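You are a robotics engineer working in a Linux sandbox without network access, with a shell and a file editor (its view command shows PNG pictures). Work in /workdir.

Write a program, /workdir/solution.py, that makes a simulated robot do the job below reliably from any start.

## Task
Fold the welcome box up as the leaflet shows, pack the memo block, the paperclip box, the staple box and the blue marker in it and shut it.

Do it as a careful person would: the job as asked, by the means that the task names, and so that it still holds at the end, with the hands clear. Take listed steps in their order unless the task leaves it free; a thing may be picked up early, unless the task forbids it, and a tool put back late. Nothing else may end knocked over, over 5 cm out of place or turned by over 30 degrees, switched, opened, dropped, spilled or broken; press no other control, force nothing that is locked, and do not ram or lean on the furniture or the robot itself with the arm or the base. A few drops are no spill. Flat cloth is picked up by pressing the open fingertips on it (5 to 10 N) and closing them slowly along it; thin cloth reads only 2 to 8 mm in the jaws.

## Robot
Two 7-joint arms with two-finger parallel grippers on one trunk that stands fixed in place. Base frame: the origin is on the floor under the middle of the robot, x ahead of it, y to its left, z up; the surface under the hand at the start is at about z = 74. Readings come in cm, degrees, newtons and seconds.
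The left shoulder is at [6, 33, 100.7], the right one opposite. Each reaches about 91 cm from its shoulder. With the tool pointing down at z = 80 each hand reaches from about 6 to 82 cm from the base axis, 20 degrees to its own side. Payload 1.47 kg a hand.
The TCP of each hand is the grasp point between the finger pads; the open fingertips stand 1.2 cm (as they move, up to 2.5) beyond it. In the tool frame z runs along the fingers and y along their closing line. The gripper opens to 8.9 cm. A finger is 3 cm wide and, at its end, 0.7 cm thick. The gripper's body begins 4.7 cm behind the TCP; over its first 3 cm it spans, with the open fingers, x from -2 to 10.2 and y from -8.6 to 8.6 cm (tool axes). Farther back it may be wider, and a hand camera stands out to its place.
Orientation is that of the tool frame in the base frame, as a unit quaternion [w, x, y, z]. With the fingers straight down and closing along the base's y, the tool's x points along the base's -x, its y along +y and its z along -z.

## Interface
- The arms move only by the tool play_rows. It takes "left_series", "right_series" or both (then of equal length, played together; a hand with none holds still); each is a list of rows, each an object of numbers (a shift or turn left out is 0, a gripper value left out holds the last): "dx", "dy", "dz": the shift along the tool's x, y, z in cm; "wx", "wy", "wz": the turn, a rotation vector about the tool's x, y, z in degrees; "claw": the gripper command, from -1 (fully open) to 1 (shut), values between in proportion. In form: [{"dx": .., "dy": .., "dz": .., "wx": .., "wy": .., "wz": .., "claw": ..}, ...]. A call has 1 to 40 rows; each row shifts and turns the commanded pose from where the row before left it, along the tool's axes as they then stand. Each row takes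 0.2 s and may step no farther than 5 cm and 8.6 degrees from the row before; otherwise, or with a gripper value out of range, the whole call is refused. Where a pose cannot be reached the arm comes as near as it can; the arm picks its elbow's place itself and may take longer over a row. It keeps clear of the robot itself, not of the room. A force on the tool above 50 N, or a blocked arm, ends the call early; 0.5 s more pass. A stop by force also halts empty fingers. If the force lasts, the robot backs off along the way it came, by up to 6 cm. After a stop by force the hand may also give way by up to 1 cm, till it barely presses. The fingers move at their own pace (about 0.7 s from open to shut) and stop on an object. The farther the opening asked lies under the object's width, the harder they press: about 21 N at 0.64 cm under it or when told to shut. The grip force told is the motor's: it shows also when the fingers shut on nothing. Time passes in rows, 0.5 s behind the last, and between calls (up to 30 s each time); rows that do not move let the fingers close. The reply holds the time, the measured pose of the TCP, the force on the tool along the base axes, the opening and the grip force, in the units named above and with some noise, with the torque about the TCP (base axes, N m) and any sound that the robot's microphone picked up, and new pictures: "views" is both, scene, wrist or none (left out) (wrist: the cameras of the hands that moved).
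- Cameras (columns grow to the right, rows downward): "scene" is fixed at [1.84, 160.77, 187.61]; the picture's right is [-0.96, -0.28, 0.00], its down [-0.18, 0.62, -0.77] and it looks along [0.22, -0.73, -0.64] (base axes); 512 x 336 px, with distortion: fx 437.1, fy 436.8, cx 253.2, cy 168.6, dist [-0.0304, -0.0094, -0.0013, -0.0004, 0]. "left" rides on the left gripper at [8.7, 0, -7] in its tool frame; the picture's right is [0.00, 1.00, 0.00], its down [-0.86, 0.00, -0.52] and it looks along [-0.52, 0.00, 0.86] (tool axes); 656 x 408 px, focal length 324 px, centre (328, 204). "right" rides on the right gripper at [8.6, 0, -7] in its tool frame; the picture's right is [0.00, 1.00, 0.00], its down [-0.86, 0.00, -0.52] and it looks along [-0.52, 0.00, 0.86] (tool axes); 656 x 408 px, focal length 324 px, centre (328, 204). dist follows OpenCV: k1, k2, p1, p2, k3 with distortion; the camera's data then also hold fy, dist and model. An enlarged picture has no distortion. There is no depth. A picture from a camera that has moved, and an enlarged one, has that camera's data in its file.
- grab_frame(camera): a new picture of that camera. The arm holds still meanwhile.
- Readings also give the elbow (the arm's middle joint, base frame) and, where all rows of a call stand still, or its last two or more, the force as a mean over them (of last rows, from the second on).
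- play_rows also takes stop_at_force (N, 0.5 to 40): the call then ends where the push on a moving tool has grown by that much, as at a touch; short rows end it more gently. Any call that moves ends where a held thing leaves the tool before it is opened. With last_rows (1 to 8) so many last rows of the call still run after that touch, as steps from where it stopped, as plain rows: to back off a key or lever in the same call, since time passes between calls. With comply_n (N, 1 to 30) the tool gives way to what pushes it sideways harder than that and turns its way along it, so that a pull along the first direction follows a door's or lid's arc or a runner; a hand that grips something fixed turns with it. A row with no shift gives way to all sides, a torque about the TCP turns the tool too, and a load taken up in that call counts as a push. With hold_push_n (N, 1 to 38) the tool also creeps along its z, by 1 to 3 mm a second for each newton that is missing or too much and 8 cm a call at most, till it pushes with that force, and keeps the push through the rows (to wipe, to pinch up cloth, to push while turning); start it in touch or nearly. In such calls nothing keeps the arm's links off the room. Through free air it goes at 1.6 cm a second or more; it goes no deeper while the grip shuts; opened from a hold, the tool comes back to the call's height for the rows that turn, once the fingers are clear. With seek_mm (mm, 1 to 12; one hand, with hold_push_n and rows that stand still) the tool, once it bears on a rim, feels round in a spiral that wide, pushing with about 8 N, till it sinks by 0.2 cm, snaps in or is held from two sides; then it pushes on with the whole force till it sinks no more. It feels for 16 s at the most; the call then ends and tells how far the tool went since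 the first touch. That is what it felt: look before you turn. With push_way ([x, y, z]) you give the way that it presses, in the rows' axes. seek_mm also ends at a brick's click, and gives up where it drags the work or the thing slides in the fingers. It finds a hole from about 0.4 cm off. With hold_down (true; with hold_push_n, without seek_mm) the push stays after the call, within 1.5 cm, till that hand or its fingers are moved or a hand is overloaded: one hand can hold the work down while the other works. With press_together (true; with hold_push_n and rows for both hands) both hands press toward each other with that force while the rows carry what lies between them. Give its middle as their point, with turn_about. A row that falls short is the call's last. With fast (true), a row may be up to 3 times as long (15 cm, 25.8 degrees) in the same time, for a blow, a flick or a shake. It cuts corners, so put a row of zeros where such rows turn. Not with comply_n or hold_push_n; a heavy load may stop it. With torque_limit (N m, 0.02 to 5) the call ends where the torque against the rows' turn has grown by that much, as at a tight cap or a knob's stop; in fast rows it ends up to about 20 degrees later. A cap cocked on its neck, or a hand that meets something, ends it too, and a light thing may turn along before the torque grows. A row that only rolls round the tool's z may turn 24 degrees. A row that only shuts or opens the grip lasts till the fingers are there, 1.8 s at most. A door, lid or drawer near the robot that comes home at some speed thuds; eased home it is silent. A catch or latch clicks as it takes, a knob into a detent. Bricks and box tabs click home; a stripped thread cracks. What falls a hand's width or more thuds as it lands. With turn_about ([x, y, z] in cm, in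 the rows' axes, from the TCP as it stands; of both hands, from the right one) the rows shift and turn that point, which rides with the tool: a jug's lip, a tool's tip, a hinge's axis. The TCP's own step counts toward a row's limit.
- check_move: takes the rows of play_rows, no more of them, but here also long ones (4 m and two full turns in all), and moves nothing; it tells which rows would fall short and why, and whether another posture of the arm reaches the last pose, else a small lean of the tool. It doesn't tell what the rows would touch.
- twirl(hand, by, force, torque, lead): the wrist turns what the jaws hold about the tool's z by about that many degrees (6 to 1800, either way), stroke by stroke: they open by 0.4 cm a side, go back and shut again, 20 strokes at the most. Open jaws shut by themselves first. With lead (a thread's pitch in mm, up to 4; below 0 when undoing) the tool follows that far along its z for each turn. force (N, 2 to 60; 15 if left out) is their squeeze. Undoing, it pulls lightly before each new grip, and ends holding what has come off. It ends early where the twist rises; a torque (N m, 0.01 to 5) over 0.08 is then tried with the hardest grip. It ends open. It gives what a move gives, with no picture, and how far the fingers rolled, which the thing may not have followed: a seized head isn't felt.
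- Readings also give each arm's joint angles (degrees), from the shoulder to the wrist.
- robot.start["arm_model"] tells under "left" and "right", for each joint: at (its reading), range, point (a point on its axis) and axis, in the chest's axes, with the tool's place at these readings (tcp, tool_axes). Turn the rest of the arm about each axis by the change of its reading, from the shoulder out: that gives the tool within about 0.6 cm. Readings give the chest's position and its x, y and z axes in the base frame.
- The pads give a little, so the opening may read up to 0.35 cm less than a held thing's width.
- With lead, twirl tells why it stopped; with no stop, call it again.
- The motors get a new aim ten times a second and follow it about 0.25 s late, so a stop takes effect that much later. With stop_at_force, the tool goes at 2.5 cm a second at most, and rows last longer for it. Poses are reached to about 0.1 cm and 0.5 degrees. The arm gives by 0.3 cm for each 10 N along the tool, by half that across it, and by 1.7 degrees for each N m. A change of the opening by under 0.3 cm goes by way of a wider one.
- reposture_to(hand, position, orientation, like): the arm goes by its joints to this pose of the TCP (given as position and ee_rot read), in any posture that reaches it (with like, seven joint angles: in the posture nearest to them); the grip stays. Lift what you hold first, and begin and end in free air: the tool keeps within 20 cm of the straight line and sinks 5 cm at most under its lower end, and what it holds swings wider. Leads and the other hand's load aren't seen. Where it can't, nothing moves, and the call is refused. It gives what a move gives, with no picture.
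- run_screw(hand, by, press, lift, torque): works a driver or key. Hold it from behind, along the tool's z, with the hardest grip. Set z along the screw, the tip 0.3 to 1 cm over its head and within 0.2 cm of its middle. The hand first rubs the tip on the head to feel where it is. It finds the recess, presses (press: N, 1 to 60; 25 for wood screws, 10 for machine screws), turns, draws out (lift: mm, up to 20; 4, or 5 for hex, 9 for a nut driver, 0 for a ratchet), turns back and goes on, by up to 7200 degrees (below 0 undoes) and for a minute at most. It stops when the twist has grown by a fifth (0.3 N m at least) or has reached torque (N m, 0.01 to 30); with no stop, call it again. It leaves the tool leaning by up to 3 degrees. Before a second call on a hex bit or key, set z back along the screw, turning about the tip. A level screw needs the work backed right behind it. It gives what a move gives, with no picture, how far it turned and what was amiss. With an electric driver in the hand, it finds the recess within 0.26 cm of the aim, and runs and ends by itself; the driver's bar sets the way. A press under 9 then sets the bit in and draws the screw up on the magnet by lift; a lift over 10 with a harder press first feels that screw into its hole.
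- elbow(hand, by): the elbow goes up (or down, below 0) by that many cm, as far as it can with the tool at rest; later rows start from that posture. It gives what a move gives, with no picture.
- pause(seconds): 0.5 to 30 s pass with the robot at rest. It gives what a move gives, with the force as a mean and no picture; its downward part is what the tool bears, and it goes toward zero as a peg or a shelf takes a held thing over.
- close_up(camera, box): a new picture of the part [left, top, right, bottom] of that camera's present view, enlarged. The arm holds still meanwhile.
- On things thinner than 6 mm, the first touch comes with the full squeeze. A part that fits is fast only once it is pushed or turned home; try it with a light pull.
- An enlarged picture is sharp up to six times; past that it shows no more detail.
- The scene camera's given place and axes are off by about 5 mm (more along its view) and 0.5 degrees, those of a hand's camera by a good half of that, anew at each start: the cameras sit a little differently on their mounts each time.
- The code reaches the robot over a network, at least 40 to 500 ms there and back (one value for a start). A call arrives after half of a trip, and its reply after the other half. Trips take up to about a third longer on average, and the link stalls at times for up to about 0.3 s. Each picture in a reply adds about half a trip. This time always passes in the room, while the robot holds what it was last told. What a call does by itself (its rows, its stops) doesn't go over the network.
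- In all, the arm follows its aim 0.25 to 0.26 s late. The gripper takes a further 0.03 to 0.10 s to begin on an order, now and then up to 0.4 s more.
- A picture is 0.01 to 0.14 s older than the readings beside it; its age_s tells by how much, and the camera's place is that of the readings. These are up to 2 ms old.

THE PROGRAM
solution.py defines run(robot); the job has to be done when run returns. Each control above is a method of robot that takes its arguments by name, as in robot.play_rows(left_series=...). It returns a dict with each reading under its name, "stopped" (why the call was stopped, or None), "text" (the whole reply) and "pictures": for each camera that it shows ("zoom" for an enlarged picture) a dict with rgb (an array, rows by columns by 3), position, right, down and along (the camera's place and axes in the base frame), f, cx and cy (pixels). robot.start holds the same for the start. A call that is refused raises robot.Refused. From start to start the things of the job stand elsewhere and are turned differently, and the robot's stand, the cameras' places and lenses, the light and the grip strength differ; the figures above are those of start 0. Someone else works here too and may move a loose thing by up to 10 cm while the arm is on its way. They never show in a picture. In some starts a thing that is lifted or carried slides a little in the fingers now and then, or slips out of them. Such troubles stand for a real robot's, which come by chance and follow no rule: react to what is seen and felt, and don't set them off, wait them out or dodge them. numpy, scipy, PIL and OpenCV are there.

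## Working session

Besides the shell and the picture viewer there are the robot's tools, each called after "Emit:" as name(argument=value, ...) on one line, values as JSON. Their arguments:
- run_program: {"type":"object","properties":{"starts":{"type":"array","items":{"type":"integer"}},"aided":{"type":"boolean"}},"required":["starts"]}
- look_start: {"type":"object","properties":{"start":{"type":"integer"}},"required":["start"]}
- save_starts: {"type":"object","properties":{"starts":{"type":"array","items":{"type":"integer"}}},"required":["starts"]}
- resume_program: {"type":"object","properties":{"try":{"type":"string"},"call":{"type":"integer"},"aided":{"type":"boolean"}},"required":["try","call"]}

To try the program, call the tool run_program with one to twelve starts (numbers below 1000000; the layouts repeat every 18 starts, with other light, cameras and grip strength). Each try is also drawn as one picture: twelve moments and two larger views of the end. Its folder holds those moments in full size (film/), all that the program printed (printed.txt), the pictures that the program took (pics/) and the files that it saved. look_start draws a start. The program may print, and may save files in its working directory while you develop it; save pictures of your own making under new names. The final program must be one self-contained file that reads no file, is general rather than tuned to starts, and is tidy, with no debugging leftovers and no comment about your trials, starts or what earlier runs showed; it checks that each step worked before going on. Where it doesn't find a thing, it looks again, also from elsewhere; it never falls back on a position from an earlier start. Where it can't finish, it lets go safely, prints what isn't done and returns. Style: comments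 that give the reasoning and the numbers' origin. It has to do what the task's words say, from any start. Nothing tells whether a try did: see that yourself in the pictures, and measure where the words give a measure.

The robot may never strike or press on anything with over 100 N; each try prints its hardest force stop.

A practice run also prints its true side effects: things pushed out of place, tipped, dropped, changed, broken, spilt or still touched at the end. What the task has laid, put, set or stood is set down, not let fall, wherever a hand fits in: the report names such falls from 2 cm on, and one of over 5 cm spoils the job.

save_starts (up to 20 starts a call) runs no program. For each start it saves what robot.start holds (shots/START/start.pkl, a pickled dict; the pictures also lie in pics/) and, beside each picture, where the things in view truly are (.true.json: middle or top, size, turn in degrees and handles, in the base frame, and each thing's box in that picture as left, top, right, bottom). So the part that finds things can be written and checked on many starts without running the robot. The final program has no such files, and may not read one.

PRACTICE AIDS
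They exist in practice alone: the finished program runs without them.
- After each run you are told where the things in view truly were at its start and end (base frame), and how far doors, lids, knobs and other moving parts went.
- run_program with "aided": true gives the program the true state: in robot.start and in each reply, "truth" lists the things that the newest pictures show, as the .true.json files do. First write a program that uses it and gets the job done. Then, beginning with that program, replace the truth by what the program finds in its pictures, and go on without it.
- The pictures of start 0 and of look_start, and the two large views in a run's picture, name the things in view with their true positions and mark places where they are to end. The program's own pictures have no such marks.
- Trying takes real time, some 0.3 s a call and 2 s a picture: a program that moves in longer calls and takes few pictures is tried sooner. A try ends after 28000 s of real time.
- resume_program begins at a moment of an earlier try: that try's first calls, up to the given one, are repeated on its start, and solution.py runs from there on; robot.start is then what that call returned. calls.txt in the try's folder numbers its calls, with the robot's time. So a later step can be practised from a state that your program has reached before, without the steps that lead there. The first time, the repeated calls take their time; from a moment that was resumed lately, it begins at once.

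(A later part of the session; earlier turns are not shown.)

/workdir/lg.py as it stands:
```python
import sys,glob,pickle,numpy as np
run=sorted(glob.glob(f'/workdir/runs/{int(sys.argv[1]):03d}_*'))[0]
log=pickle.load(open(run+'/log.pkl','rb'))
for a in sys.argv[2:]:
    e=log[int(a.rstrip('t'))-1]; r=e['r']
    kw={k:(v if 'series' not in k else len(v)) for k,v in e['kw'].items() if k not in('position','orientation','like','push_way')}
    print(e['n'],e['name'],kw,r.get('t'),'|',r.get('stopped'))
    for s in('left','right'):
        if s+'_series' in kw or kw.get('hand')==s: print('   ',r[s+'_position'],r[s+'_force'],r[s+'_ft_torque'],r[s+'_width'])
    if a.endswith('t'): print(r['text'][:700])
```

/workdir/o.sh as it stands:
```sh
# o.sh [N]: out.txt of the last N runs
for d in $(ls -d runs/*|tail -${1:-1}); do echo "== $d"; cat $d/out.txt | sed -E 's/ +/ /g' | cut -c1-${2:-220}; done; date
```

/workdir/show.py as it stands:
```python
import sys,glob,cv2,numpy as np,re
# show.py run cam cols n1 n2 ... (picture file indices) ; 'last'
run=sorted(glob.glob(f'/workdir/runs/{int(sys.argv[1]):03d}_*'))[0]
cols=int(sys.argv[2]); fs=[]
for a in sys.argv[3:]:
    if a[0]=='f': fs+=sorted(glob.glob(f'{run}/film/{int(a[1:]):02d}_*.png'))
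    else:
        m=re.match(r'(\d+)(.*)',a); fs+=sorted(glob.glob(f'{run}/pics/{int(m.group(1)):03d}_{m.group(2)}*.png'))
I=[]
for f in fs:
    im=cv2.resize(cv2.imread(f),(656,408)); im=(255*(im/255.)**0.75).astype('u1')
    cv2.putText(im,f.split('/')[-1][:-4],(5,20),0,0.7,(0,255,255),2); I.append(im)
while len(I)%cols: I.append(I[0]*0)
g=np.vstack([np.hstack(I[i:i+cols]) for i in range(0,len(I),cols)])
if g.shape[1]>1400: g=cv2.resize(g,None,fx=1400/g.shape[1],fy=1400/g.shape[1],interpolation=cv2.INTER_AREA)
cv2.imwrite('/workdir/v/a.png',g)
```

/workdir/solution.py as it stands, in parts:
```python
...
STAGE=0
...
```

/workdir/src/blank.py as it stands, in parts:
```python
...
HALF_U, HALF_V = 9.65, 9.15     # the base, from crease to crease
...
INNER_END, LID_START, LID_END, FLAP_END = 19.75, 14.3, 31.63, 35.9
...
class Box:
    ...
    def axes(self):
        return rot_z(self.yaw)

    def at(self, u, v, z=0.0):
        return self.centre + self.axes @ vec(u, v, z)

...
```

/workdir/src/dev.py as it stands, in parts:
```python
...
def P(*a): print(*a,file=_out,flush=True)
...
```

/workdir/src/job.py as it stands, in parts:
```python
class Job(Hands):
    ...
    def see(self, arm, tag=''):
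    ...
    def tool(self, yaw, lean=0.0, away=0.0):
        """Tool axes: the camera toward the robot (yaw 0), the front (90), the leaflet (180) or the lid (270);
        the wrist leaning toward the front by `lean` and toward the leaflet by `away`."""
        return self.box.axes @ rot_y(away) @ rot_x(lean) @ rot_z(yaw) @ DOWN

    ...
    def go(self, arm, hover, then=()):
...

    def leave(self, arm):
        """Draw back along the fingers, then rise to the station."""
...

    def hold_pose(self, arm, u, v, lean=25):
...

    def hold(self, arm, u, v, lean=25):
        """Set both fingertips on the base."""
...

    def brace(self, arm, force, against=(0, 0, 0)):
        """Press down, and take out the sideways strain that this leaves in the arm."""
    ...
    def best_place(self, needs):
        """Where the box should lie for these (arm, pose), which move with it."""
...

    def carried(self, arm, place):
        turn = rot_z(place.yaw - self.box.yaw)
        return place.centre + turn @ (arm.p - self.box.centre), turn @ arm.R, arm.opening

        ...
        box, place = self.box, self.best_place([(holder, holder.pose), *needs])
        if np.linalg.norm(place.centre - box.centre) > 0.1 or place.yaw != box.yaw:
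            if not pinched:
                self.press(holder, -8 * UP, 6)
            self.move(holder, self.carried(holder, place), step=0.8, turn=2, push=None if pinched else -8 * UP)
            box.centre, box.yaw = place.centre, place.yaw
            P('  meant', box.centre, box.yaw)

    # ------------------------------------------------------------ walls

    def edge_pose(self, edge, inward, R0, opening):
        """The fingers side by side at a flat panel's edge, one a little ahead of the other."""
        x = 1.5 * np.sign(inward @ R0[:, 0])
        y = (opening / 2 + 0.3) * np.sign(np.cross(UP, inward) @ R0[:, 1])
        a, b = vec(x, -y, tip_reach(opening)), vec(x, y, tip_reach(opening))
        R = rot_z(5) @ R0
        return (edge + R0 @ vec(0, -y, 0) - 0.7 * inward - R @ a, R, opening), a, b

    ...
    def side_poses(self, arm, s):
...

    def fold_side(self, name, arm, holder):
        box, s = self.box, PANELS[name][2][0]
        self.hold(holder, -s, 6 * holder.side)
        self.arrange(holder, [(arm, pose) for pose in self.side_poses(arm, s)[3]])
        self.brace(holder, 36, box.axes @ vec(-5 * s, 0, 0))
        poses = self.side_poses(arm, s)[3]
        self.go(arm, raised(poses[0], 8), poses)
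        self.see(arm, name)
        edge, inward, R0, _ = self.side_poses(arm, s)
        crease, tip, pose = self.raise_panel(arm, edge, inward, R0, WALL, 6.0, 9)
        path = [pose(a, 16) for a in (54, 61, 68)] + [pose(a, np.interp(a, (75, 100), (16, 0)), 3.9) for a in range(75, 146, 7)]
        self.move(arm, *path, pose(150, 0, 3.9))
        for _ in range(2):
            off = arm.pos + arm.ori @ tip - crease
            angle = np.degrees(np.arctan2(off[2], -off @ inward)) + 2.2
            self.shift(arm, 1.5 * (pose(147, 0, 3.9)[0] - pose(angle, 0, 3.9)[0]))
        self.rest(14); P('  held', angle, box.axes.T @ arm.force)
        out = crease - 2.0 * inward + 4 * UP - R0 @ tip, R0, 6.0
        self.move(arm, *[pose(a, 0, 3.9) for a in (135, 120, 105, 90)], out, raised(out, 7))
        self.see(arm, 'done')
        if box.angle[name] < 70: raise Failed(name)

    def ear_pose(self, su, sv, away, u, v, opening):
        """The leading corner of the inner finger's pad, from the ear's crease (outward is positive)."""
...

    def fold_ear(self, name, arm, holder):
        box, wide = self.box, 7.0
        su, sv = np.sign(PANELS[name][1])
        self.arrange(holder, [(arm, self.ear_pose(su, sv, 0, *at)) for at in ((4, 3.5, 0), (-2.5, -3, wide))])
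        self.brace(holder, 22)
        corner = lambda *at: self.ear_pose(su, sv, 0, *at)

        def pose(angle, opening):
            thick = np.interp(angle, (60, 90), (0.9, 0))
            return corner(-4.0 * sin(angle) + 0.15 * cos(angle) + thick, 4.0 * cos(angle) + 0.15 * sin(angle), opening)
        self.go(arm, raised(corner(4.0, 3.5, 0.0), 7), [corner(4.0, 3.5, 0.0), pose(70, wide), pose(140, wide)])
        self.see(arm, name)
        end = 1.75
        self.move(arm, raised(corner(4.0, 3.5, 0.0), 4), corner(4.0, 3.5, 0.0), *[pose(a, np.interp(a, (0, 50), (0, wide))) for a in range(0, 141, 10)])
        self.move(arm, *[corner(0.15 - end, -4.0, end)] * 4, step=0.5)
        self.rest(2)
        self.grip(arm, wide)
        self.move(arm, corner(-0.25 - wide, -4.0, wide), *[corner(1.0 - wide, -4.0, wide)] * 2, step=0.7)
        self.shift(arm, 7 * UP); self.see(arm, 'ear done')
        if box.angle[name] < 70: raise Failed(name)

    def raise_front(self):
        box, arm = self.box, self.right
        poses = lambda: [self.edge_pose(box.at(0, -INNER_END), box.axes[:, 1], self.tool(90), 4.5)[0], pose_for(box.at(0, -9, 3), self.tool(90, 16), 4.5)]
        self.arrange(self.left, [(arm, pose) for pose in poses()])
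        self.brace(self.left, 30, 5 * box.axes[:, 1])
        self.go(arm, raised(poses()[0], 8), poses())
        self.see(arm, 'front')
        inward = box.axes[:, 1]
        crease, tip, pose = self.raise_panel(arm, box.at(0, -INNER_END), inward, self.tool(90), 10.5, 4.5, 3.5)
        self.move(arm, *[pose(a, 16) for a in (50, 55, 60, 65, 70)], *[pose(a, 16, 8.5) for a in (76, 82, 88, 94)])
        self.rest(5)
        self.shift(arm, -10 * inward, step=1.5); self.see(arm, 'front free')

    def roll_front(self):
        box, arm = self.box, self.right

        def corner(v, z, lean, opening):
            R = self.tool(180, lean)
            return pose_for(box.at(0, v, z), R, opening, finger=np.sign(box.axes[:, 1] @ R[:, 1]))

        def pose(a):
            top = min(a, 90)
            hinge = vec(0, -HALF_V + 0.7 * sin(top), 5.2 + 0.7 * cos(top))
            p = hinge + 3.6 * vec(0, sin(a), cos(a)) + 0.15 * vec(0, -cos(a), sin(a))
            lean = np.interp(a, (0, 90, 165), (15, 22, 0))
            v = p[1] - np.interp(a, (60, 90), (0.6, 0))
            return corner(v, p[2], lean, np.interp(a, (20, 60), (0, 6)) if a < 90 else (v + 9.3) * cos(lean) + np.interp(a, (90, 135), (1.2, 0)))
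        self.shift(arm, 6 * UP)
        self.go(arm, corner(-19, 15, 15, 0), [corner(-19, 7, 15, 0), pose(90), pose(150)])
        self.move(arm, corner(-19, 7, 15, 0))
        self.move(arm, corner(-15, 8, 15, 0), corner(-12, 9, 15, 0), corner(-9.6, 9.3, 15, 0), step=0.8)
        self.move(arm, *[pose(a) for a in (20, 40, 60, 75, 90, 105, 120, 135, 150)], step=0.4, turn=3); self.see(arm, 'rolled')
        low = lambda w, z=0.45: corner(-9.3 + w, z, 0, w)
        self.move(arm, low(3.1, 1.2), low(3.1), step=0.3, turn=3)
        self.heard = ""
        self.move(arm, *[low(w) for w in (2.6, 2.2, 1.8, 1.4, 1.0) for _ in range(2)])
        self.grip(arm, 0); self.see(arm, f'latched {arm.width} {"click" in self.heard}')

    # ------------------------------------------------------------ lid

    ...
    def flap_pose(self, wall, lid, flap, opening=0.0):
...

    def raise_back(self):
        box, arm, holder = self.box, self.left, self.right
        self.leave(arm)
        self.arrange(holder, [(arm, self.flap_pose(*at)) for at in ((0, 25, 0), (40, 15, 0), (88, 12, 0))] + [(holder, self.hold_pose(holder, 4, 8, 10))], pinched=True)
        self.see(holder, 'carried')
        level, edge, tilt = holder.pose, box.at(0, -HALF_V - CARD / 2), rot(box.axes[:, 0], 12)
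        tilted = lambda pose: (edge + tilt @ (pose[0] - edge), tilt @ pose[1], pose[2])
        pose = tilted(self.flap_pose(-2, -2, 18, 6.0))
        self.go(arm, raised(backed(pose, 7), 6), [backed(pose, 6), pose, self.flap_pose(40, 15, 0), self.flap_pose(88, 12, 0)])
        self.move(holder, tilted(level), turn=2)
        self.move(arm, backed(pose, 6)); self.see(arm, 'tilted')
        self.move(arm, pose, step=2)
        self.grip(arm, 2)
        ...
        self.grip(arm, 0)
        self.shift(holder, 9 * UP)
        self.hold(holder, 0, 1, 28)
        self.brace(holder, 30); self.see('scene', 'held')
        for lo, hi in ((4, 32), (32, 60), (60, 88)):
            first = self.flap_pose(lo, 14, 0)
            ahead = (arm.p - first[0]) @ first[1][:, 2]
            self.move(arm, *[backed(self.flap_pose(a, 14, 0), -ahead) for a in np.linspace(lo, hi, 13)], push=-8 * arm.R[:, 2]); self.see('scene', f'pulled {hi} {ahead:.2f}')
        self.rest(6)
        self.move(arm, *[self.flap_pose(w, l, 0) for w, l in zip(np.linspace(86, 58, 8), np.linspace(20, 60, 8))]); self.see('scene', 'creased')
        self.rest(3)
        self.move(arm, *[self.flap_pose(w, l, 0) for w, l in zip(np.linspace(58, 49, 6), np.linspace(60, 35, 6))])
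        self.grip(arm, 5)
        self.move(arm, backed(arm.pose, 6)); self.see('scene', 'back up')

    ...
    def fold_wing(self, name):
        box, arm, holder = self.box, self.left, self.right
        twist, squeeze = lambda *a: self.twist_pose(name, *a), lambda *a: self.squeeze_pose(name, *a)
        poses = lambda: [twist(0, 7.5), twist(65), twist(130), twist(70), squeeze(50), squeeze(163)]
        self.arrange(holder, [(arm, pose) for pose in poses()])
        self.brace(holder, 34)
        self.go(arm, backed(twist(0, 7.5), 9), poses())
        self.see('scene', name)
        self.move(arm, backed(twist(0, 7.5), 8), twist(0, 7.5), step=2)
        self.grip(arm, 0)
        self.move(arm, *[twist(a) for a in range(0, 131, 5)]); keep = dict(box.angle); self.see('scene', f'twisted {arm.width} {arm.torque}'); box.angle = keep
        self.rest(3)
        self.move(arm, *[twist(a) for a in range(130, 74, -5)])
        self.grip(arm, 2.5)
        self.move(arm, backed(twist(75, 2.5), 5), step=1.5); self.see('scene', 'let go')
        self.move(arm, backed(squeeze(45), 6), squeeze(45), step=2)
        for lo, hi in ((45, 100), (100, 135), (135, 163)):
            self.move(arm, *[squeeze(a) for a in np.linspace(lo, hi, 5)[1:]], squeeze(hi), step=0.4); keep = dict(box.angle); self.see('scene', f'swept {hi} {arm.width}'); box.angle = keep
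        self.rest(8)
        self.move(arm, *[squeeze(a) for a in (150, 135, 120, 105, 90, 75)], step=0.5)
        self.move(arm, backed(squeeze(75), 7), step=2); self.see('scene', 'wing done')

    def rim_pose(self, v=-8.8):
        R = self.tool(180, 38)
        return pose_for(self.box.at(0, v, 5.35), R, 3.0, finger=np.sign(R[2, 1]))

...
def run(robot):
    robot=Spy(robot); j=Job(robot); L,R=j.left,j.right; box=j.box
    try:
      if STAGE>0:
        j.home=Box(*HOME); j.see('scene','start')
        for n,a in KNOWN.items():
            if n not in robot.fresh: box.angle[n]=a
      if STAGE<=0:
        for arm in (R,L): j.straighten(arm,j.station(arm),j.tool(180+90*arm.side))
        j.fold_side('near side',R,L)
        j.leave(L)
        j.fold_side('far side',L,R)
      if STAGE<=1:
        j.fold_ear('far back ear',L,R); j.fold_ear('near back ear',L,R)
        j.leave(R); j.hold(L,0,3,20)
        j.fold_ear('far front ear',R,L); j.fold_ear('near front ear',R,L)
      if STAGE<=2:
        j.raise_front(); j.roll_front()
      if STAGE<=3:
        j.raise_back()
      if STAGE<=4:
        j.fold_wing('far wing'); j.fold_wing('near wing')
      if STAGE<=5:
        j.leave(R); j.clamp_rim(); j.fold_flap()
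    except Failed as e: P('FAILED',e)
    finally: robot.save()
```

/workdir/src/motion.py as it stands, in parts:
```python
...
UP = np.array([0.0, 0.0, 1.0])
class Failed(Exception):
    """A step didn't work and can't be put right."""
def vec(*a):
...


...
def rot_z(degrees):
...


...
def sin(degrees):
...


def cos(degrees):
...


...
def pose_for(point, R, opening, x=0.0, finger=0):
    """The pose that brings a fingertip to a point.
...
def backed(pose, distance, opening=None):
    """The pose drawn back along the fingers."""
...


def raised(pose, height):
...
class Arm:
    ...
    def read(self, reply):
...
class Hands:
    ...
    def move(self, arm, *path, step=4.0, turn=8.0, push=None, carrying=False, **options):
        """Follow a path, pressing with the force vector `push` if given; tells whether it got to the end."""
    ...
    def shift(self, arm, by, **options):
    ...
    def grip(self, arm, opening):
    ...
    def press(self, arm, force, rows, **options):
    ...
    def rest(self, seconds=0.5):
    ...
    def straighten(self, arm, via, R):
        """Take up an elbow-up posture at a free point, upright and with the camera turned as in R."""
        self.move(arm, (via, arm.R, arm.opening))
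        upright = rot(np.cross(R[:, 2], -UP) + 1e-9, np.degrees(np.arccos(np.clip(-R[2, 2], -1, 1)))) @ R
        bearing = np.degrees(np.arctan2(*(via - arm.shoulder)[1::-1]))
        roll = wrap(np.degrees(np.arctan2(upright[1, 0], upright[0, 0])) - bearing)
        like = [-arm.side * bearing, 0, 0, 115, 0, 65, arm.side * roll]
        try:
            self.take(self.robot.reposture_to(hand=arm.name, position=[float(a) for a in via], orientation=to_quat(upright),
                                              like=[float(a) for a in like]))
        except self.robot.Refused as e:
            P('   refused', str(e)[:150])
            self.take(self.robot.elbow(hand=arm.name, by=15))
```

```bash
cd /workdir; mv runs/038_start0 runs/x038_start0 2>/dev/null; mkdir -p old; mv runs/x038_start0 old/; python3 lg.py 38 139 140 141t; python3 show.py 38 2 172right 177right 180right 164right
```

```text
139 play_rows {'right_series': 3} 301.7 | None
    [51.04, -8.17, 83.48] [-0.6, -0.2, 0.5] [-0.01, 0.0, 0.01] 0.02
140 play_rows {'right_series': 13} 304.9 | None
    [48.3, 0.59, 86.16] [-0.6, -1.2, 8.3] [0.05, 0.07, 0.02] 0.02
141 play_rows {'right_series': 28} 311.2 | None
    [47.56, 2.35, 79.08] [1.5, -7.6, 12.8] [-0.13, 0.0, 0.14] 3.35
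t: 311.2
left_position: [43.18, 12.24, 76.45]
left_ee_rot: [0.158, 0.569, 0.802, -0.089]
left_force: [-1.9, 3.8, 30.5]
left_still pressing with: 30
left_ft_torque: [0.41, -0.14, 0.11]
left_width: 6.86
left_grip_force: 12.7
left_joint angles: [3.5, 13.0, 27.7, 146.9, 54.0, 7.2, 86.2]
left_elbow: [16.99, 30.04, 128.36]
right_position: [47.56, 2.35, 79.08]
right_ee_rot: [-0.031, 0.986, 0.161, -0.006]
right_force: [1.5, -7.6, 12.8]
right_ft_torque: [-0.13, 0.0, 0.14]
right_width: 3.35
right_grip_force: 15.8
right_joint angles: [33.1, 27.6, 6.7, 111.6, 0.6, 39.8, 20.0]
right_elbow: [21.0, -22.77, 124.19]
right joints allow a turn about the tool's z of: [190.0, -230.0]
chest position: [-0.07, -0.0
```

View /workdir/v/a.png

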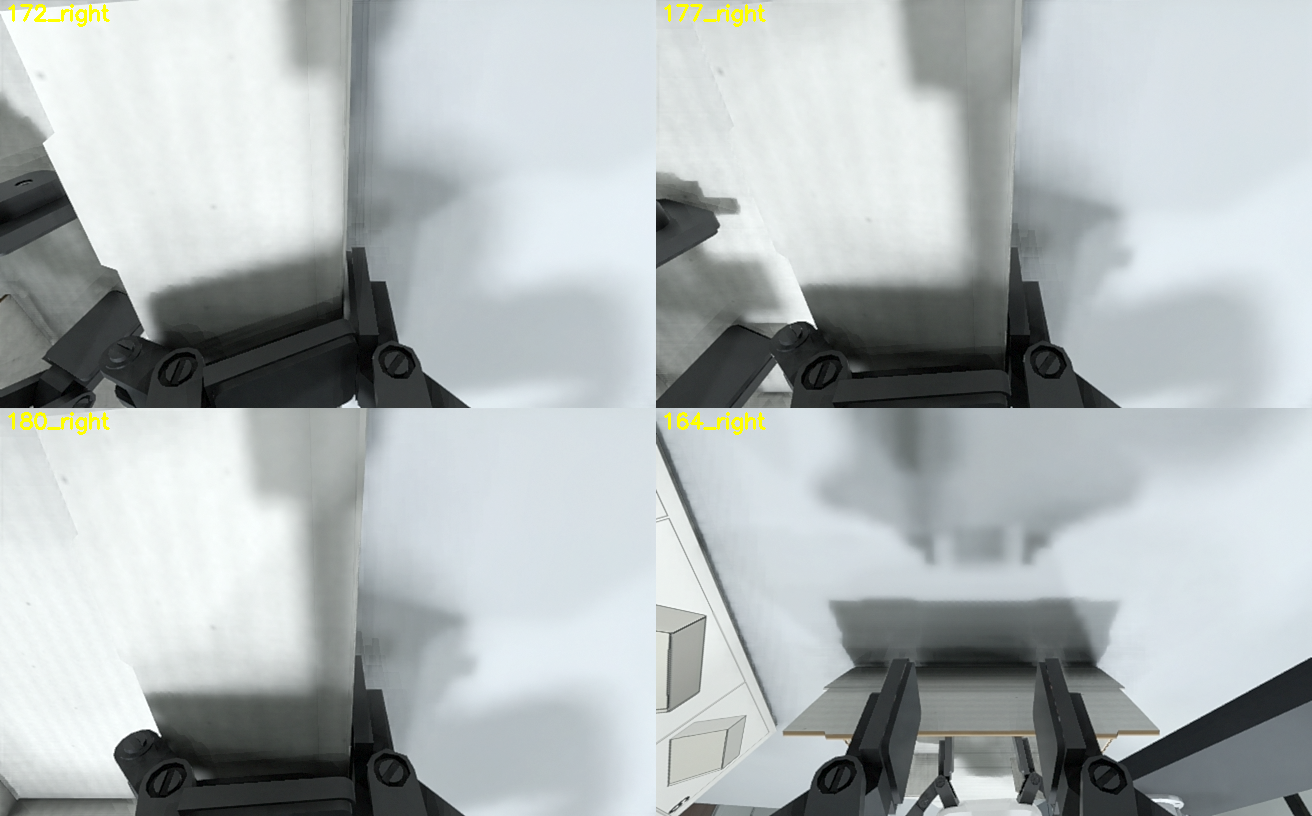

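```bash
cd /workdir; cat > mk.sh <<'E'
#!/bin/bash
# mk.sh STAGE [extra python] : dev build
cd /workdir; (cat src/motion.py src/blank.py src/dev.py; echo "STAGE=${1:-0}; LAST=99; HOME=((45.5,6.1,74),15); KNOWN={}"; echo "$2"; cat src/job.py) > solution.py; python3 -c "import ast;ast.parse(open('/workdir/solution.py').read())"
E
python3 - <<'E'
import re
s=open('src/job.py').read()
a=s.index("    def carried(self"); b=s.index("    # ------------------------------------------------------------ walls")
s=s[:a]+'''    def pinch_pose(self, arm, opening=0.0):
        """The fingers astride the latched front wall, or before that astride the near side."""
        if self.box.angle["inner wall"] > 80:
            return pose_for(self.box.at(0, -8.8, 0.7), self.tool(180), 1.0)[:2] + (opening,)
        return pose_for(self.box.at(-HALF_U, 2.5 * arm.side, 1.8), self.tool(180 + 90 * arm.side, -15 * arm.side), 0.3)[:2] + (opening,)

    def carry(self, arm, place):
        """Slide the pinched box to a place."""
        box, turn = self.box, rot_z(place.yaw - self.box.yaw)
        self.move(arm, (place.centre + turn @ (arm.p - box.centre), turn @ arm.R, arm.opening), step=1, turn=3)
        box.centre, box.yaw = place.centre, place.yaw

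    def arrange(self, holder, needs):
        """Move the box to where the poses that come next are in easy reach."""
        box, place = self.box, self.best_place(needs)
        if np.linalg.norm(place.centre - box.centre) > 0.1 or place.yaw != box.yaw:
            pose = self.pinch_pose(holder, 5.0)
            self.go(holder, raised(pose, 7), [pose])
            self.move(holder, pose)
            self.grip(holder, 0)
            self.carry(holder, place)
            self.grip(holder, 5)
            self.shift(holder, 8 * UP); P('  meant', box.centre, box.yaw); self.see(holder, 'carried')

'''+s[b:]
s=s.replace('''        self.hold(holder, -s, 6 * holder.side)
        self.arrange(holder, [(arm, pose) for pose in self.side_poses(arm, s)[3]])
''','''        if s > 0:
            self.arrange(holder, [(holder, self.hold_pose(holder, -s, 6 * holder.side))] + [(arm, pose) for pose in self.side_poses(arm, s)[3]])
        self.hold(holder, -s, 6 * holder.side)
''')
s=s.replace('''        self.arrange(holder, [(arm, self.ear_pose(su, sv, 0, *at)) for at in ((4, 3.5, 0), (-2.5, -3, wide))])
        self.brace(holder, 22)
''','')
s=s.replace('''    def raise_front(self):''','''    def fold_ears(self, end, arm, holder):
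        sv = arm.side
        needs = [(arm, self.ear_pose(su, sv, 0, *at)) for su in (-1, 1) for at in ((4, 3.5, 0), (-2.5, -3, 7))]
        if sv < 0: needs += [(arm, pose) for pose in self.front_poses()]
        self.leave(arm)
        self.arrange(holder, needs + [(holder, self.hold_pose(holder, 0, -3 * sv))])
        self.hold(holder, 0, -3 * sv, 22)
        self.brace(holder, 22)
        for side in ("far", "near"):
            self.fold_ear(f"{side} {end} ear", arm, holder)

    def front_poses(self):
        box = self.box
        return [self.edge_pose(box.at(0, -INNER_END), box.axes[:, 1], self.tool(90), 4.5)[0], pose_for(box.at(0, -9, 3), self.tool(90, 16), 4.5)]

    def raise_front(self):''')
a=s.index("        poses = lambda: [self.edge_pose(box.at(0, -INNER_END)"); b=s.index("        self.brace(self.left, 30, 5")
s=s[:a]+"        poses = self.front_poses\n"+s[b:]
a=s.index("            return corner(v, p[2], lean, np.interp(a, (20, 60)"); b=s.index("        low = lambda w, z=0.45")
s=s[:a]+'''            return corner(v, p[2], lean, 6.0 if a < 90 else (v + 9.3) * cos(lean) + np.interp(a, (90, 135), (1.2, 0)))

        def upright(wall):
            return corner(-HALF_V - 10.5 * cos(wall) - 0.8, 10.5 * sin(wall) - 1.35, 15, 6.0)
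        self.shift(arm, 6 * UP)
        self.go(arm, raised(upright(30), 9), [upright(30), pose(90), pose(150)])
        self.move(arm, upright(30))
        self.move(arm, *[upright(a) for a in range(35, 91, 5)], step=1); self.see(arm, 'upright')
        self.move(arm, *[pose(a) for a in (20, 40, 60, 75, 90)], step=0.4, turn=3); self.see(arm, 'over')
        self.move(arm, *[pose(a) for a in (105, 120, 135, 150)], step=0.3, turn=2); self.see(arm, 'rolled')
'''+s[b:]
s=s.replace('''{"click" in self.heard}')
''','''{"click" in self.heard}')
        if arm.width > 1.4: raise Failed('latch')
''')
s=s.replace('''        self.arrange(holder, [(arm, self.flap_pose(*at)) for at in ((0, 25, 0), (40, 15, 0), (88, 12, 0))] + [(holder, self.hold_pose(holder, 4, 8, 10))], pinched=True)
''','''        self.carry(holder, self.best_place([(arm, self.flap_pose(*at)) for at in ((0, 25, 0), (40, 15, 0), (88, 12, 0))] + [(holder, self.hold_pose(holder, 0, 1, 28))]))
''')
s=s.replace('''        self.grip(arm, 0)
        self.shift(holder, 9 * UP)''','''        self.grip(arm, 0)
        if arm.width < 0.1: P('flap width', arm.width)
        self.shift(holder, 9 * UP)''')
s=s.replace('''        self.arrange(holder, [(arm, pose) for pose in poses()])
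        self.brace(holder, 34)
''','''        self.best_place([(arm, pose) for pose in poses()] + [(holder, holder.pose)])
''')
s=s.replace('''        j.fold_ear('far back ear',L,R); j.fold_ear('near back ear',L,R)
        j.leave(R); j.hold(L,0,3,20)
        j.fold_ear('far front ear',R,L); j.fold_ear('near front ear',R,L)
      if STAGE<=2:
        j.raise_front(); j.roll_front()
      if STAGE<=3:
        j.raise_back()
      if STAGE<=4:''','''        j.fold_ears('back',L,R); j.fold_ears('front',R,L)
      if STAGE<=2: j.raise_front()
      if STAGE<=2.5: j.roll_front()
      if STAGE<=3<=LAST:
        j.raise_back()
      if STAGE<=4<=LAST:''').replace("if STAGE<=5:","if STAGE<=5<=LAST:")
open('src/job.py','w').write(s)
m=open('src/motion.py').read()
m=m.replace('''        self.move(arm, (via, arm.R, arm.opening))
        upright''','''        self.shift(arm, max(0, via[2] - arm.p[2]) * UP)
        upright''')
open('src/motion.py','w').write(m)
E
./mk.sh 2.5 "LAST=3; KNOWN={'near side':88,'far side':88}"
```

```text
(no output)
```

Emit:
resume_program(try="038_start6", call=135, aided=true)

```text
start 6: the program ran to its end; ended at 325 s after 15 calls; force stops 0; side effects: pack is still touched; pack front is still touched; pack roll is still touched; pack inner is still touched; picture: runs/039_start6/film.png
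truly, at the start (base frame, cm): welcome box middle [45.5, 6.1, 74.1], turned 15.0 degrees; memo block middle [51.8, -34.4, 75.3], turned -83.0 degrees; welcome box inside top [45.5, 6.2, 74.3], turned 15.0 degrees; paperclip box middle [54.1, -24.9, 75.4], turned -167.0 degrees; staple box middle [46.7, -26.6, 75.3], turned -174.0 degrees; blue marker middle [53.6, -43.0, 75.3], turned 102.0 degrees; blue marker cap middle [48.9, -43.9, 75.3], turned 102.0 degrees; welcome box front wall middle [48.6, -5.3, 74.1], turned to -0.0 degrees (shut 90.0, open 0.0); welcome box wall top middle [49.3, -8.0, 74.1], turned to -0.0 degrees (shut 90.0, open 0.0); welcome box inner wall middle [50.0, -10.8, 74.1], turned to -0.0 degrees (shut 90.0, open 0.0); welcome box left front ear middle [36.8, -8.4, 74.1], turned to -0.0 degrees (shut 90.0, open 0.0); welcome box left side middle [33.7, 2.9, 74.1], turned to 0.0 degrees (shut 90.0, open 0.0); welcome box right front ear middle [60.4, -2.1, 74.1], turned to -0.0 degrees (shut 90.0, open 0.0); stationery tray middle [51.7, -33.9, 74.7], turned -171.0 degrees; blue plug middle [58.3, -52.8, 74.6], turned 0.0 degrees; welcome box right side middle [57.3, 9.2, 74.1], turned to 0.0 degrees (shut 90.0, open 0.0)
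truly, at the end (base frame, cm): welcome box middle [44.7, 10.3, 74.1], turned 19.0 degrees; memo block middle [51.8, -34.4, 75.3], turned -83.0 degrees; welcome box inside top [44.7, 10.5, 74.3], turned 19.0 degrees; paperclip box middle [54.1, -24.9, 75.4], turned -167.0 degrees; staple box middle [46.7, -26.6, 75.3], turned -174.0 degrees; blue marker middle [53.6, -43.0, 75.3], turned 102.0 degrees; welcome box front wall middle [47.7, 1.6, 76.7], turned to 89.2 degrees (shut 90.0, open 0.0); welcome box wall top middle [47.6, 1.9, 79.2], turned to 93.7 degrees (shut 90.0, open 0.0); welcome box inner wall middle [46.7, 4.6, 78.6], turned to 10.6 degrees (shut 90.0, open 0.0); welcome box right front ear middle [53.9, 4.4, 76.7], turned to 94.2 degrees (shut 90.0, open 0.0); welcome box left front ear middle [41.2, 0.0, 76.7], turned to 93.5 degrees (shut 90.0, open 0.0); welcome box left back ear middle [35.5, 16.4, 76.7], turned to 90.6 degrees (shut 90.0, open 0.0); welcome box left side middle [35.6, 7.2, 76.7], turned to 90.2 degrees (shut 90.0, open 0.0); welcome box back wall middle [40.9, 21.4, 74.1], turned to 0.2 degrees (shut 90.0, open 0.0); welcome box right back ear middle [48.3, 20.9, 76.7], turned to 90.5 degrees (shut 90.0, open 0.0); welcome box right side middle [53.8, 13.5, 76.7], turned to 90.4 degrees (shut 90.0, open 0.0)
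truly, parts that move: welcome box front wall turns from 90 (shut) to 0 (open) degrees: -0 at the start, -0 to 90.7 on the way, 89.2 at the end; welcome box wall top turns from 90 (shut) to 0 (open) degrees: -0 at the start, -0 to 93.7 on the way, 93.7 at the end; welcome box inner wall turns from 90 (shut) to 0 (open) degrees: -0 at the start, -0 to 16.3 on the way, 10.6 at the end; welcome box left front ear turns from 90 (shut) to 0 (open) degrees: -0 at the start, -27.9 to 160.9 on the way, 93.5 at the end; welcome box left side turns from 90 (shut) to 0 (open) degrees: 0 at the start, 0 to 146.5 on the way, 90.2 at the end; welcome box right front ear turns from 90 (shut) to 0 (open) degrees: -0 at the start, -43.9 to 160.5 on the way, 94.2 at the end; welcome box right side turns from 90 (shut) to 0 (open) degrees: 0 at the start, 0 to 150.6 on the way, 90.4 at the end; welcome box back wall turns from 90 (shut) to 0 (open) degrees: -0 at the start, -0 to 0.3 on the way, 0.2 at the end
```

```bash
cd /workdir; sh o.sh
```

```text
== runs/039_start6
1 start IW=1 NBE=91 NS=84 FBE=90 WT=1 FS=90 NFE=92 FW=49 FFE=92 box[44.7, 10.3, 74.1],19.0,0 l [-0.8 2.38 2.44] F[-1. 4. 29.] r [ -0.2 -20.71 10.5 ] F[ 0. -1. -0.]
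7 upright IW=3 WT=4 FW=89 NBE=91 NS=84 FBE=90 FS=90 NFE=92 FFE=92 box[44.7, 10.3, 74.1],19.0,0 r [ 0.04 -13.57 10.31] F[-0. -1. -0.]
9 over WT=53 IW=11 FW=91 FFE=92 NFE=95 NBE=91 NS=84 FBE=90 FS=90 box[44.7, 10.3, 74.1],19.0,0 r [ 0.07 -7.99 6.73] F[-1. -1. 5.]
11 rolled WT=69 FW=91 IW=9 FFE=96 NFE=96 NBE=91 NS=86 FBE=90 FS=90 box[44.7, 10.3, 74.1],19.0,0 r [ 0.21 -8.48 5.17] F[-1. -5. 13.]
15 latched 3.46 False FW=89 WT=94 IW=11 FFE=94 NFE=94 NBE=91 NS=90 FBE=90 FS=90 box[44.7, 10.3, 74.1],19.0,0 r [ 0.18 -8.47 3.55] F[ 5. -7. 15.]
FAILED latch
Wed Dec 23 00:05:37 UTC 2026
```

```bash
cd /workdir; ls runs/039_start6/pics | tr '\n' ' '; ls runs/021_start6/pics | tail -44 | grep png| tr '\n' ' '
```

```text
165_right.json 165_right.png 166_scene.json 166_scene.png 172_right.json 172_right.png 175_right.json 175_right.png 177_right.json 177_right.png 181_right.json 181_right.png 113_right.png 119_right.png 123_right.png 126_right.png 132_right.png 134_right.png 136_right.png 140_right.png 143_right.png 145_right.png 148_right.png 150_right.png 152_right.png 154_right.png 156_right.png 158_right.png 160_right.png 162_right.png 164_right.png 167_right.png 169_right.png 172_right.png 
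```

```bash
cd /workdir; cat > sh2.py <<'E'
import sys,glob,cv2,numpy as np,re
# sh2.py cols run:pic ...   (run may be 40s6)
cols=int(sys.argv[1]); I=[]
for a in sys.argv[2:]:
    r,p=a.split(':'); r,_,st=r.partition('s')
    run=sorted(glob.glob(f'/workdir/runs/{int(r):03d}_start{st or "*"}'))[0]
    for q in p.split(','):
        if q[0]=='f': fs=glob.glob(f'{run}/film/{int(q[1:]):02d}_*.png')
        elif q[0]=='-': fs=[sorted(glob.glob(f'{run}/pics/*.png'))[int(q)]]
        else:
            m=re.match(r'(\d+)(.*)',q); fs=sorted(glob.glob(f'{run}/pics/{int(m.group(1)):03d}_{m.group(2)}*.png'))
        for f in fs:
            im=cv2.resize(cv2.imread(f),(656,408)); im=(255*(im/255.)**0.7).astype('u1')
            cv2.putText(im,r+':'+f.split('/')[-1][:-4],(5,20),0,0.7,(0,0,255),2); I.append(im)
while len(I)%cols: I.append(I[0]*0)
g=np.vstack([np.hstack(I[i:i+cols]) for i in range(0,len(I),cols)])
if g.shape[1]>1400: g=cv2.resize(g,None,fx=1400/g.shape[1],fy=1400/g.shape[1],interpolation=cv2.INTER_AREA)
cv2.imwrite('/workdir/v/a.png',g)
E
python3 sh2.py 3 39:172,175,177 21:143,148,150,152,154,156
```

```text
(no output)
```

View /workdir/v/a.png

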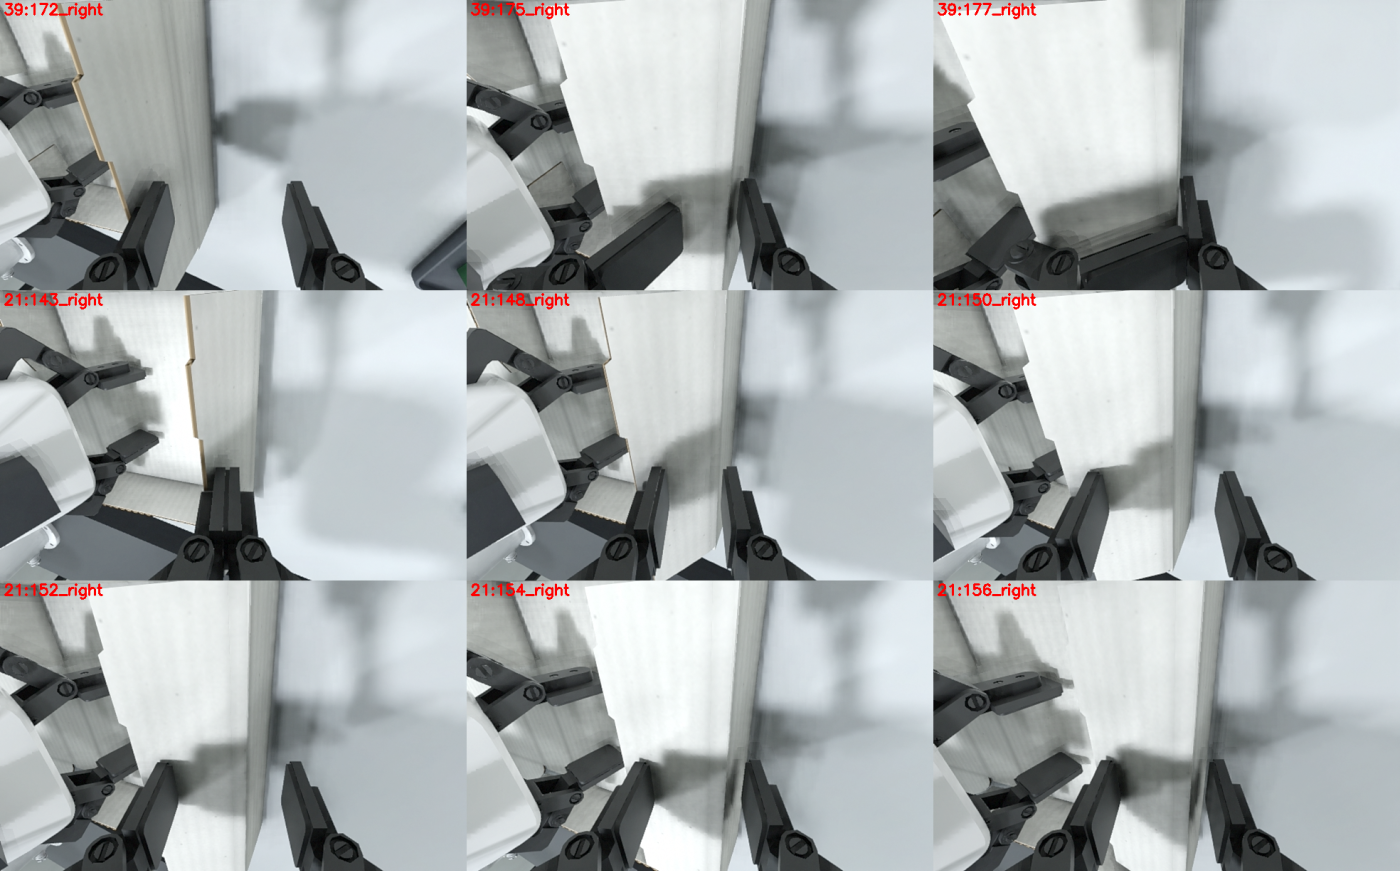

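```bash
cd /workdir; python3 - <<'E'
s=open('src/job.py').read()
a=s.index("        def pose(a):\n            top = min(a, 90)"); b=s.index("        low = lambda w, z=0.45")
s=s[:a]+'''        def pose(a):
            top, lean = min(a, 90), np.interp(a, (0, 20, 40, 60, 90, 165), (50, 56, 50, 38, 22, 0))
            hinge = vec(-HALF_V + 0.7 * sin(top), 5.2 + 0.7 * cos(top))
            along, normal = vec(sin(a), cos(a)), vec(-cos(a), sin(a))
            v, z = hinge + 3.5 * along + 0.15 * normal
            if a + lean < 90:
                v, z = vec(v, z) + 0.7 * (along - vec(cos(lean), sin(lean)))
            return corner(v, z, lean, 6.5 if a < 70 else (v + 9.3) / cos(lean) + np.interp(a, (90, 135), (0.7, 0)))

        def upright(wall):
            return corner(-HALF_V - 10.5 * cos(wall) - 0.8, 10.5 * sin(wall) - 1.35, np.interp(wall, (50, 85), (15, 40)), 6.5)
        self.shift(arm, 6 * UP)
        self.go(arm, raised(upright(30), 9), [upright(30), pose(20), pose(150)])
        self.move(arm, upright(30))
        self.move(arm, *[upright(a) for a in range(35, 86, 5)], pose(0), step=1); self.see(arm, 'upright')
        self.move(arm, *[pose(a) for a in (10, 20, 30, 40)], step=0.4, turn=3); self.see(arm, 'over')
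        self.move(arm, *[pose(a) for a in (50, 60, 75, 90)], step=0.4, turn=3); self.see(arm, 'over')
        self.move(arm, *[pose(a) for a in (105, 120, 135, 150)], step=0.3, turn=2); self.see(arm, 'rolled')
'''+s[b:]
open('src/job.py','w').write(s)
E
./mk.sh 2.5 "LAST=3; KNOWN={'near side':88,'far side':88}"
```

```text
(no output)
```

Emit:
resume_program(try="038_start6", call=135, aided=true)

```text
start 6: the program ran to its end; ended at 383 s after 52 calls; force stops 0; side effects: pack is still touched; pack flap is still touched; picture: runs/040_start6/film.png
truly, at the start (base frame, cm): welcome box middle [45.5, 6.1, 74.1], turned 15.0 degrees; memo block middle [51.8, -34.4, 75.3], turned -83.0 degrees; welcome box inside top [45.5, 6.2, 74.3], turned 15.0 degrees; paperclip box middle [54.1, -24.9, 75.4], turned -167.0 degrees; staple box middle [46.7, -26.6, 75.3], turned -174.0 degrees; blue marker middle [53.6, -43.0, 75.3], turned 102.0 degrees; blue marker cap middle [48.9, -43.9, 75.3], turned 102.0 degrees; welcome box front wall middle [48.6, -5.3, 74.1], turned to -0.0 degrees (shut 90.0, open 0.0); welcome box wall top middle [49.3, -8.0, 74.1], turned to -0.0 degrees (shut 90.0, open 0.0); welcome box inner wall middle [50.0, -10.8, 74.1], turned to -0.0 degrees (shut 90.0, open 0.0); welcome box left front ear middle [36.8, -8.4, 74.1], turned to -0.0 degrees (shut 90.0, open 0.0); welcome box left side middle [33.7, 2.9, 74.1], turned to 0.0 degrees (shut 90.0, open 0.0); welcome box right front ear middle [60.4, -2.1, 74.1], turned to -0.0 degrees (shut 90.0, open 0.0); stationery tray middle [51.7, -33.9, 74.7], turned -171.0 degrees; blue plug middle [58.3, -52.8, 74.6], turned 0.0 degrees; welcome box right side middle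 [57.3, 9.2, 74.1], turned to 0.0 degrees (shut 90.0, open 0.0)
truly, at the end (base frame, cm): welcome box middle [45.2, 10.7, 74.1], turned 18.0 degrees; memo block middle [51.8, -34.4, 75.3], turned -83.0 degrees; paperclip box middle [54.1, -24.9, 75.4], turned -167.0 degrees; staple box middle [46.7, -26.6, 75.3], turned -174.0 degrees; blue marker middle [53.6, -43.0, 75.3], turned 102.0 degrees; welcome box lid flap middle [44.5, 12.9, 96.9], turned to 3.8 degrees (shut 90.0, open 0.0); welcome box back wall middle [42.2, 19.9, 76.7], turned to 80.0 degrees (shut 90.0, open 0.0); welcome box left side middle [36.0, 7.7, 76.7], turned to 89.3 degrees (shut 90.0, open 0.0); welcome box inner wall middle [47.8, 2.7, 76.9], turned to 102.4 degrees (shut 90.0, open 0.0); welcome box front wall middle [48.0, 2.0, 76.7], turned to 89.6 degrees (shut 90.0, open 0.0); welcome box right side middle [54.3, 13.7, 76.7], turned to 90.1 degrees (shut 90.0, open 0.0); welcome box left back ear middle [35.9, 17.0, 76.7], turned to 90.5 degrees (shut 90.0, open 0.0); welcome box right back ear middle [48.9, 21.2, 76.7], turned to 90.4 degrees (shut 90.0, open 0.0); welcome box lid middle [43.1, 17.0, 87.1], turned to 33.3 degrees (shut 90.0, open 0.0); welcome box left lid wing middle [32.5, 13.4, 87.4], turned to 0.1 degrees (shut 90.0, open 0.0); welcome box right lid wing middle [53.8, 20.4, 87.4], turned to 0.1 degrees (shut 90.0, open 0.0)
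truly, parts that move: welcome box front wall turns from 90 (shut) to 0 (open) degrees: -0 at the start, -0 to 90.7 on the way, 89.6 at the end; welcome box wall top turns from 90 (shut) to 0 (open) degrees: -0 at the start, -0 to 97.8 on the way, 76.6 at the end; welcome box inner wall turns from 90 (shut) to 0 (open) degrees: -0 at the start, -0 to 110.2 on the way, 102.4 at the end; welcome box left front ear turns from 90 (shut) to 0 (open) degrees: -0 at the start, -0 to 98 on the way, 89.6 at the end; welcome box left side turns from 90 (shut) to 0 (open) degrees: 0 at the start, 0 to 90.6 on the way, 89.3 at the end; welcome box right front ear turns from 90 (shut) to 0 (open) degrees: -0 at the start, -0 to 96.1 on the way, 89.6 at the end; welcome box right side turns from 90 (shut) to 0 (open) degrees: 0 at the start, 0 to 90.2 on the way, 90.1 at the end; welcome box left back ear turns from 90 (shut) to 0 (open) degrees: 90.7 at the start, 90.5 to 90.7 on the way, 90.5 at the end
```

```bash
cd /workdir; sh o.sh
```

```text
== runs/040_start6
1 start IW=1 NBE=91 NS=84 FBE=90 WT=1 FS=90 NFE=92 FW=49 FFE=92 box[44.7, 10.3, 74.1],19.0,0 l [-0.8 2.37 2.47] F[-1. 5. 28.] r [ -0.2 -20.71 10.49] F[ 1. -0. 0.]
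7 upright IW=3 WT=3 FW=86 NBE=91 NS=84 NFE=92 FFE=92 FBE=90 FS=90 box[44.7, 10.3, 74.1],19.0,0 r [ -0.12 -13.52 8.07] F[ 0. -1. 1.]
9 over WT=24 IW=13 FW=91 FFE=96 NFE=93 NBE=91 NS=84 FBE=90 FS=90 box[44.7, 10.3, 74.1],19.0,0 r [ 0.1 -10.28 7.51] F[-1. -3. 2.]
11 over WT=76 IW=13 FW=91 FFE=96 NFE=98 NBE=91 NS=87 FBE=90 FS=90 box[44.7, 10.3, 74.1],19.0,0 r [ 0.03 -8.31 6.52] F[ 1. -1. 3.]
13 rolled WT=98 IW=48 FW=90 FFE=91 NFE=92 NBE=91 NS=91 FBE=90 FS=90 box[44.7, 10.3, 74.1],19.0,0 r [ 0.1 -8.12 4.95] F[-1. -1. 7.]
17 latched 0.91 False IW=110 FW=90 WT=70 NFE=90 FFE=90 NBE=91 NS=90 FBE=90 FS=90 box[44.8, 10.3, 74.1],19.0,0 r [-0.17 -8.88 2.91] F[1. 0. 2.]
 ! 18 stopped in row 3 (left hand): the held thing left the tool; the commanded pose is now the measured one
 place [ 0. 0. 0. 33.28 53.98 0. ]
21 carried IW=110 FW=90 WT=70 NFE=90 FFE=90 NS=90 FS=90 NBE=91 FBE=90 box[44.8, 10.2, 74.2],19.0,0 r [-0.18 -8.82 3. ] F[-0. -0. -0.]
26 tilted IW=110 FW=90 WT=71 NFE=90 FFE=90 NS=90 FS=90 lid=-1 NBE=91 box[44.9, 9.9, 76.2],19.0,12 l [ 0.14 40.5 11.85] F[-0. 1. -0.]
41 held flap=5 IW=103 NS=89 FS=90 FW=90 WT=76 NBE=90 FBE=90 BW=13 lid=10 box[44.8, 10.7, 74.1],19.0,0 l [-0.2 33.07 9.51] F[ 1. -3. -0.] r [-0.18 0.77 2.62] F[-2. 0. 30.]
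43 pulled 32 0.89 flap=2 IW=103 NS=89 FS=90 FW=90 WT=76 NBE=90 BW=35 FBE=90 lid=10 box[44.8, 10.7, 74.1],19.0,0 l [-0.1 28. 17.71] F[ 1. -5. -5.] r [-0.21 0.82 2.6 ] F[-2. 2. 29.]
45 pulled 60 0.69 flap=1 IW=102 BW=64 NS=89 FS=90 FW=90 WT=76 NBE=90 FBE=90 lid=9 box[44.8, 10.7, 74.1],19.0,0 l [-0.05 17.56 24.52] F[-4. -2. -6.] r [-0.2 0.85 2.6 ] F[ 1. 2. 29.]
47 pulled 88 0.68 flap=1 BW=90 IW=102 NS=89 FS=90 FW=90 WT=76 NBE=90 FBE=90 lid=11 box[44.9, 10.7, 74.1],18.0,0 l [-0.23 5.02 25.5 ] F[-7. 3. -8.] r [-0.25 0.88 2.62] F[ 0. 1. 30.]
 * 49 he arm can: row 8 (row 8: the arm would meet the other arm; short by 0.5 cm and 1.0 degrees) right_position: [44.52, 11.43, 76.59] right_ee_rot: [-0.155, 0.789,
50 creased flap=6 BW=87 IW=102 NS=89 FW=90 FS=90 WT=77 NBE=90 FBE=90 lid=23 box[45.2, 10.7, 74.1],18.0,0 l [-0.27 2.01 24.52] F[-1. -2. 7.] r [-0.42 0.9 2.59] F[-0. 1. 29.]
 * 52 he arm can: row 1 (row 1: the arm would meet the other arm; short by 0.3 cm and 1.0 degrees) right_position: [44.52, 11.43, 76.59] right_ee_rot: [-0.155, 0.789,
FAILED the left arm was stopped
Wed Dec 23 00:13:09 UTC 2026
```

```bash
cd /workdir; python3 - <<'E'
import pickle,re
log=pickle.load(open('runs/040_start6/log.pkl','rb'))
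for e in log:
    t=e['r']['text']
    if 'heard' in t: print(e['n'],t[t.index('heard'):][:80])
s=open('src/job.py').read()
a=s.index("        self.rest(6)\n        self.move(arm, *[self.flap_pose(w, l, 0)"); b=s.index("        self.grip(arm, 5)\n        self.move(arm, backed(arm.pose, 6)); self.see('scene', 'back up')")
s=s[:a]+'''        self.rest(8)
        self.move(arm, *[self.flap_pose(w, l, 0) for w, l in zip(np.linspace(86, 54, 10), np.linspace(12, 4, 10))])
'''+s[b:]
s=s.replace("        self.rest(8)\n        self.move(arm, *[self.flap_pose(w, l, 0)","        if STAGE < 3.5: self.rest(8)\n        self.move(arm, *[self.flap_pose(w, l, 0)")
a=s.index("        if STAGE < 3.5: self.rest(8)")
s=s[:a]+"        self.rest(8)\n        self.lower_back()\n\n    def lower_back(self):\n        arm = self.left\n"+s[a+len("        if STAGE < 3.5: self.rest(8)\n"):]
s=s.replace("      if STAGE<=4<=LAST:","      if STAGE==3.5: j.lower_back()\n      if STAGE<=4<=LAST:")
open('src/job.py','w').write(s)
E
tail -12 runs/040_start6/calls.txt; ./mk.sh 3.5 "LAST=4; KNOWN={'inner wall':100}"
```

```text
176 359.0 s grab_frame
177 362.4 s play_rows
178 362.5 s grab_frame
179 365.8 s play_rows
180 365.8 s grab_frame
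181 369.1 s play_rows
182 369.1 s grab_frame
183 375.8 s pause
184 378.7 s play_rows
185 378.8 s grab_frame
186 382.4 s pause
187 383.2 s play_rows
```

```bash
cd /workdir; python3 - <<'E'
s=open('src/job.py').read()
s=s.replace("      if STAGE==3.5:","""      if STAGE==2.7:
        low=lambda w,z=0.45: pose_for(box.at(0,-9.3+w,z),j.tool(180),w,finger=np.sign(box.axes[:,1]@j.tool(180)[:,1]))
        j.move(R, low(3.1, 1.2), low(3.1), step=0.3, turn=3)
        for w in (2.6,2.2,1.8,1.4,1.0): j.move(R,low(w),low(w),low(w)); j.see(R,f'{w} {R.width}')
        j.rest(1); j.grip(R,0); j.see(R,f'shut {R.width}')
        j.grip(R,1.6); j.see(R,f'open {R.width}')
        j.grip(R,3); j.shift(R,8*UP); p=j.rim_pose(); j.move(R,raised(p,2),raised(p,0.5))
        for f in (10,20,35): j.press(R,-f*UP,10); j.see(R,f'rim {f}')
        j.shift(R,4*UP); j.see(R,'free')
      if STAGE==3.5:""")
open('src/job.py','w').write(s)
E
./mk.sh 2.7 "LAST=2.7"
```

```text
(no output)
```

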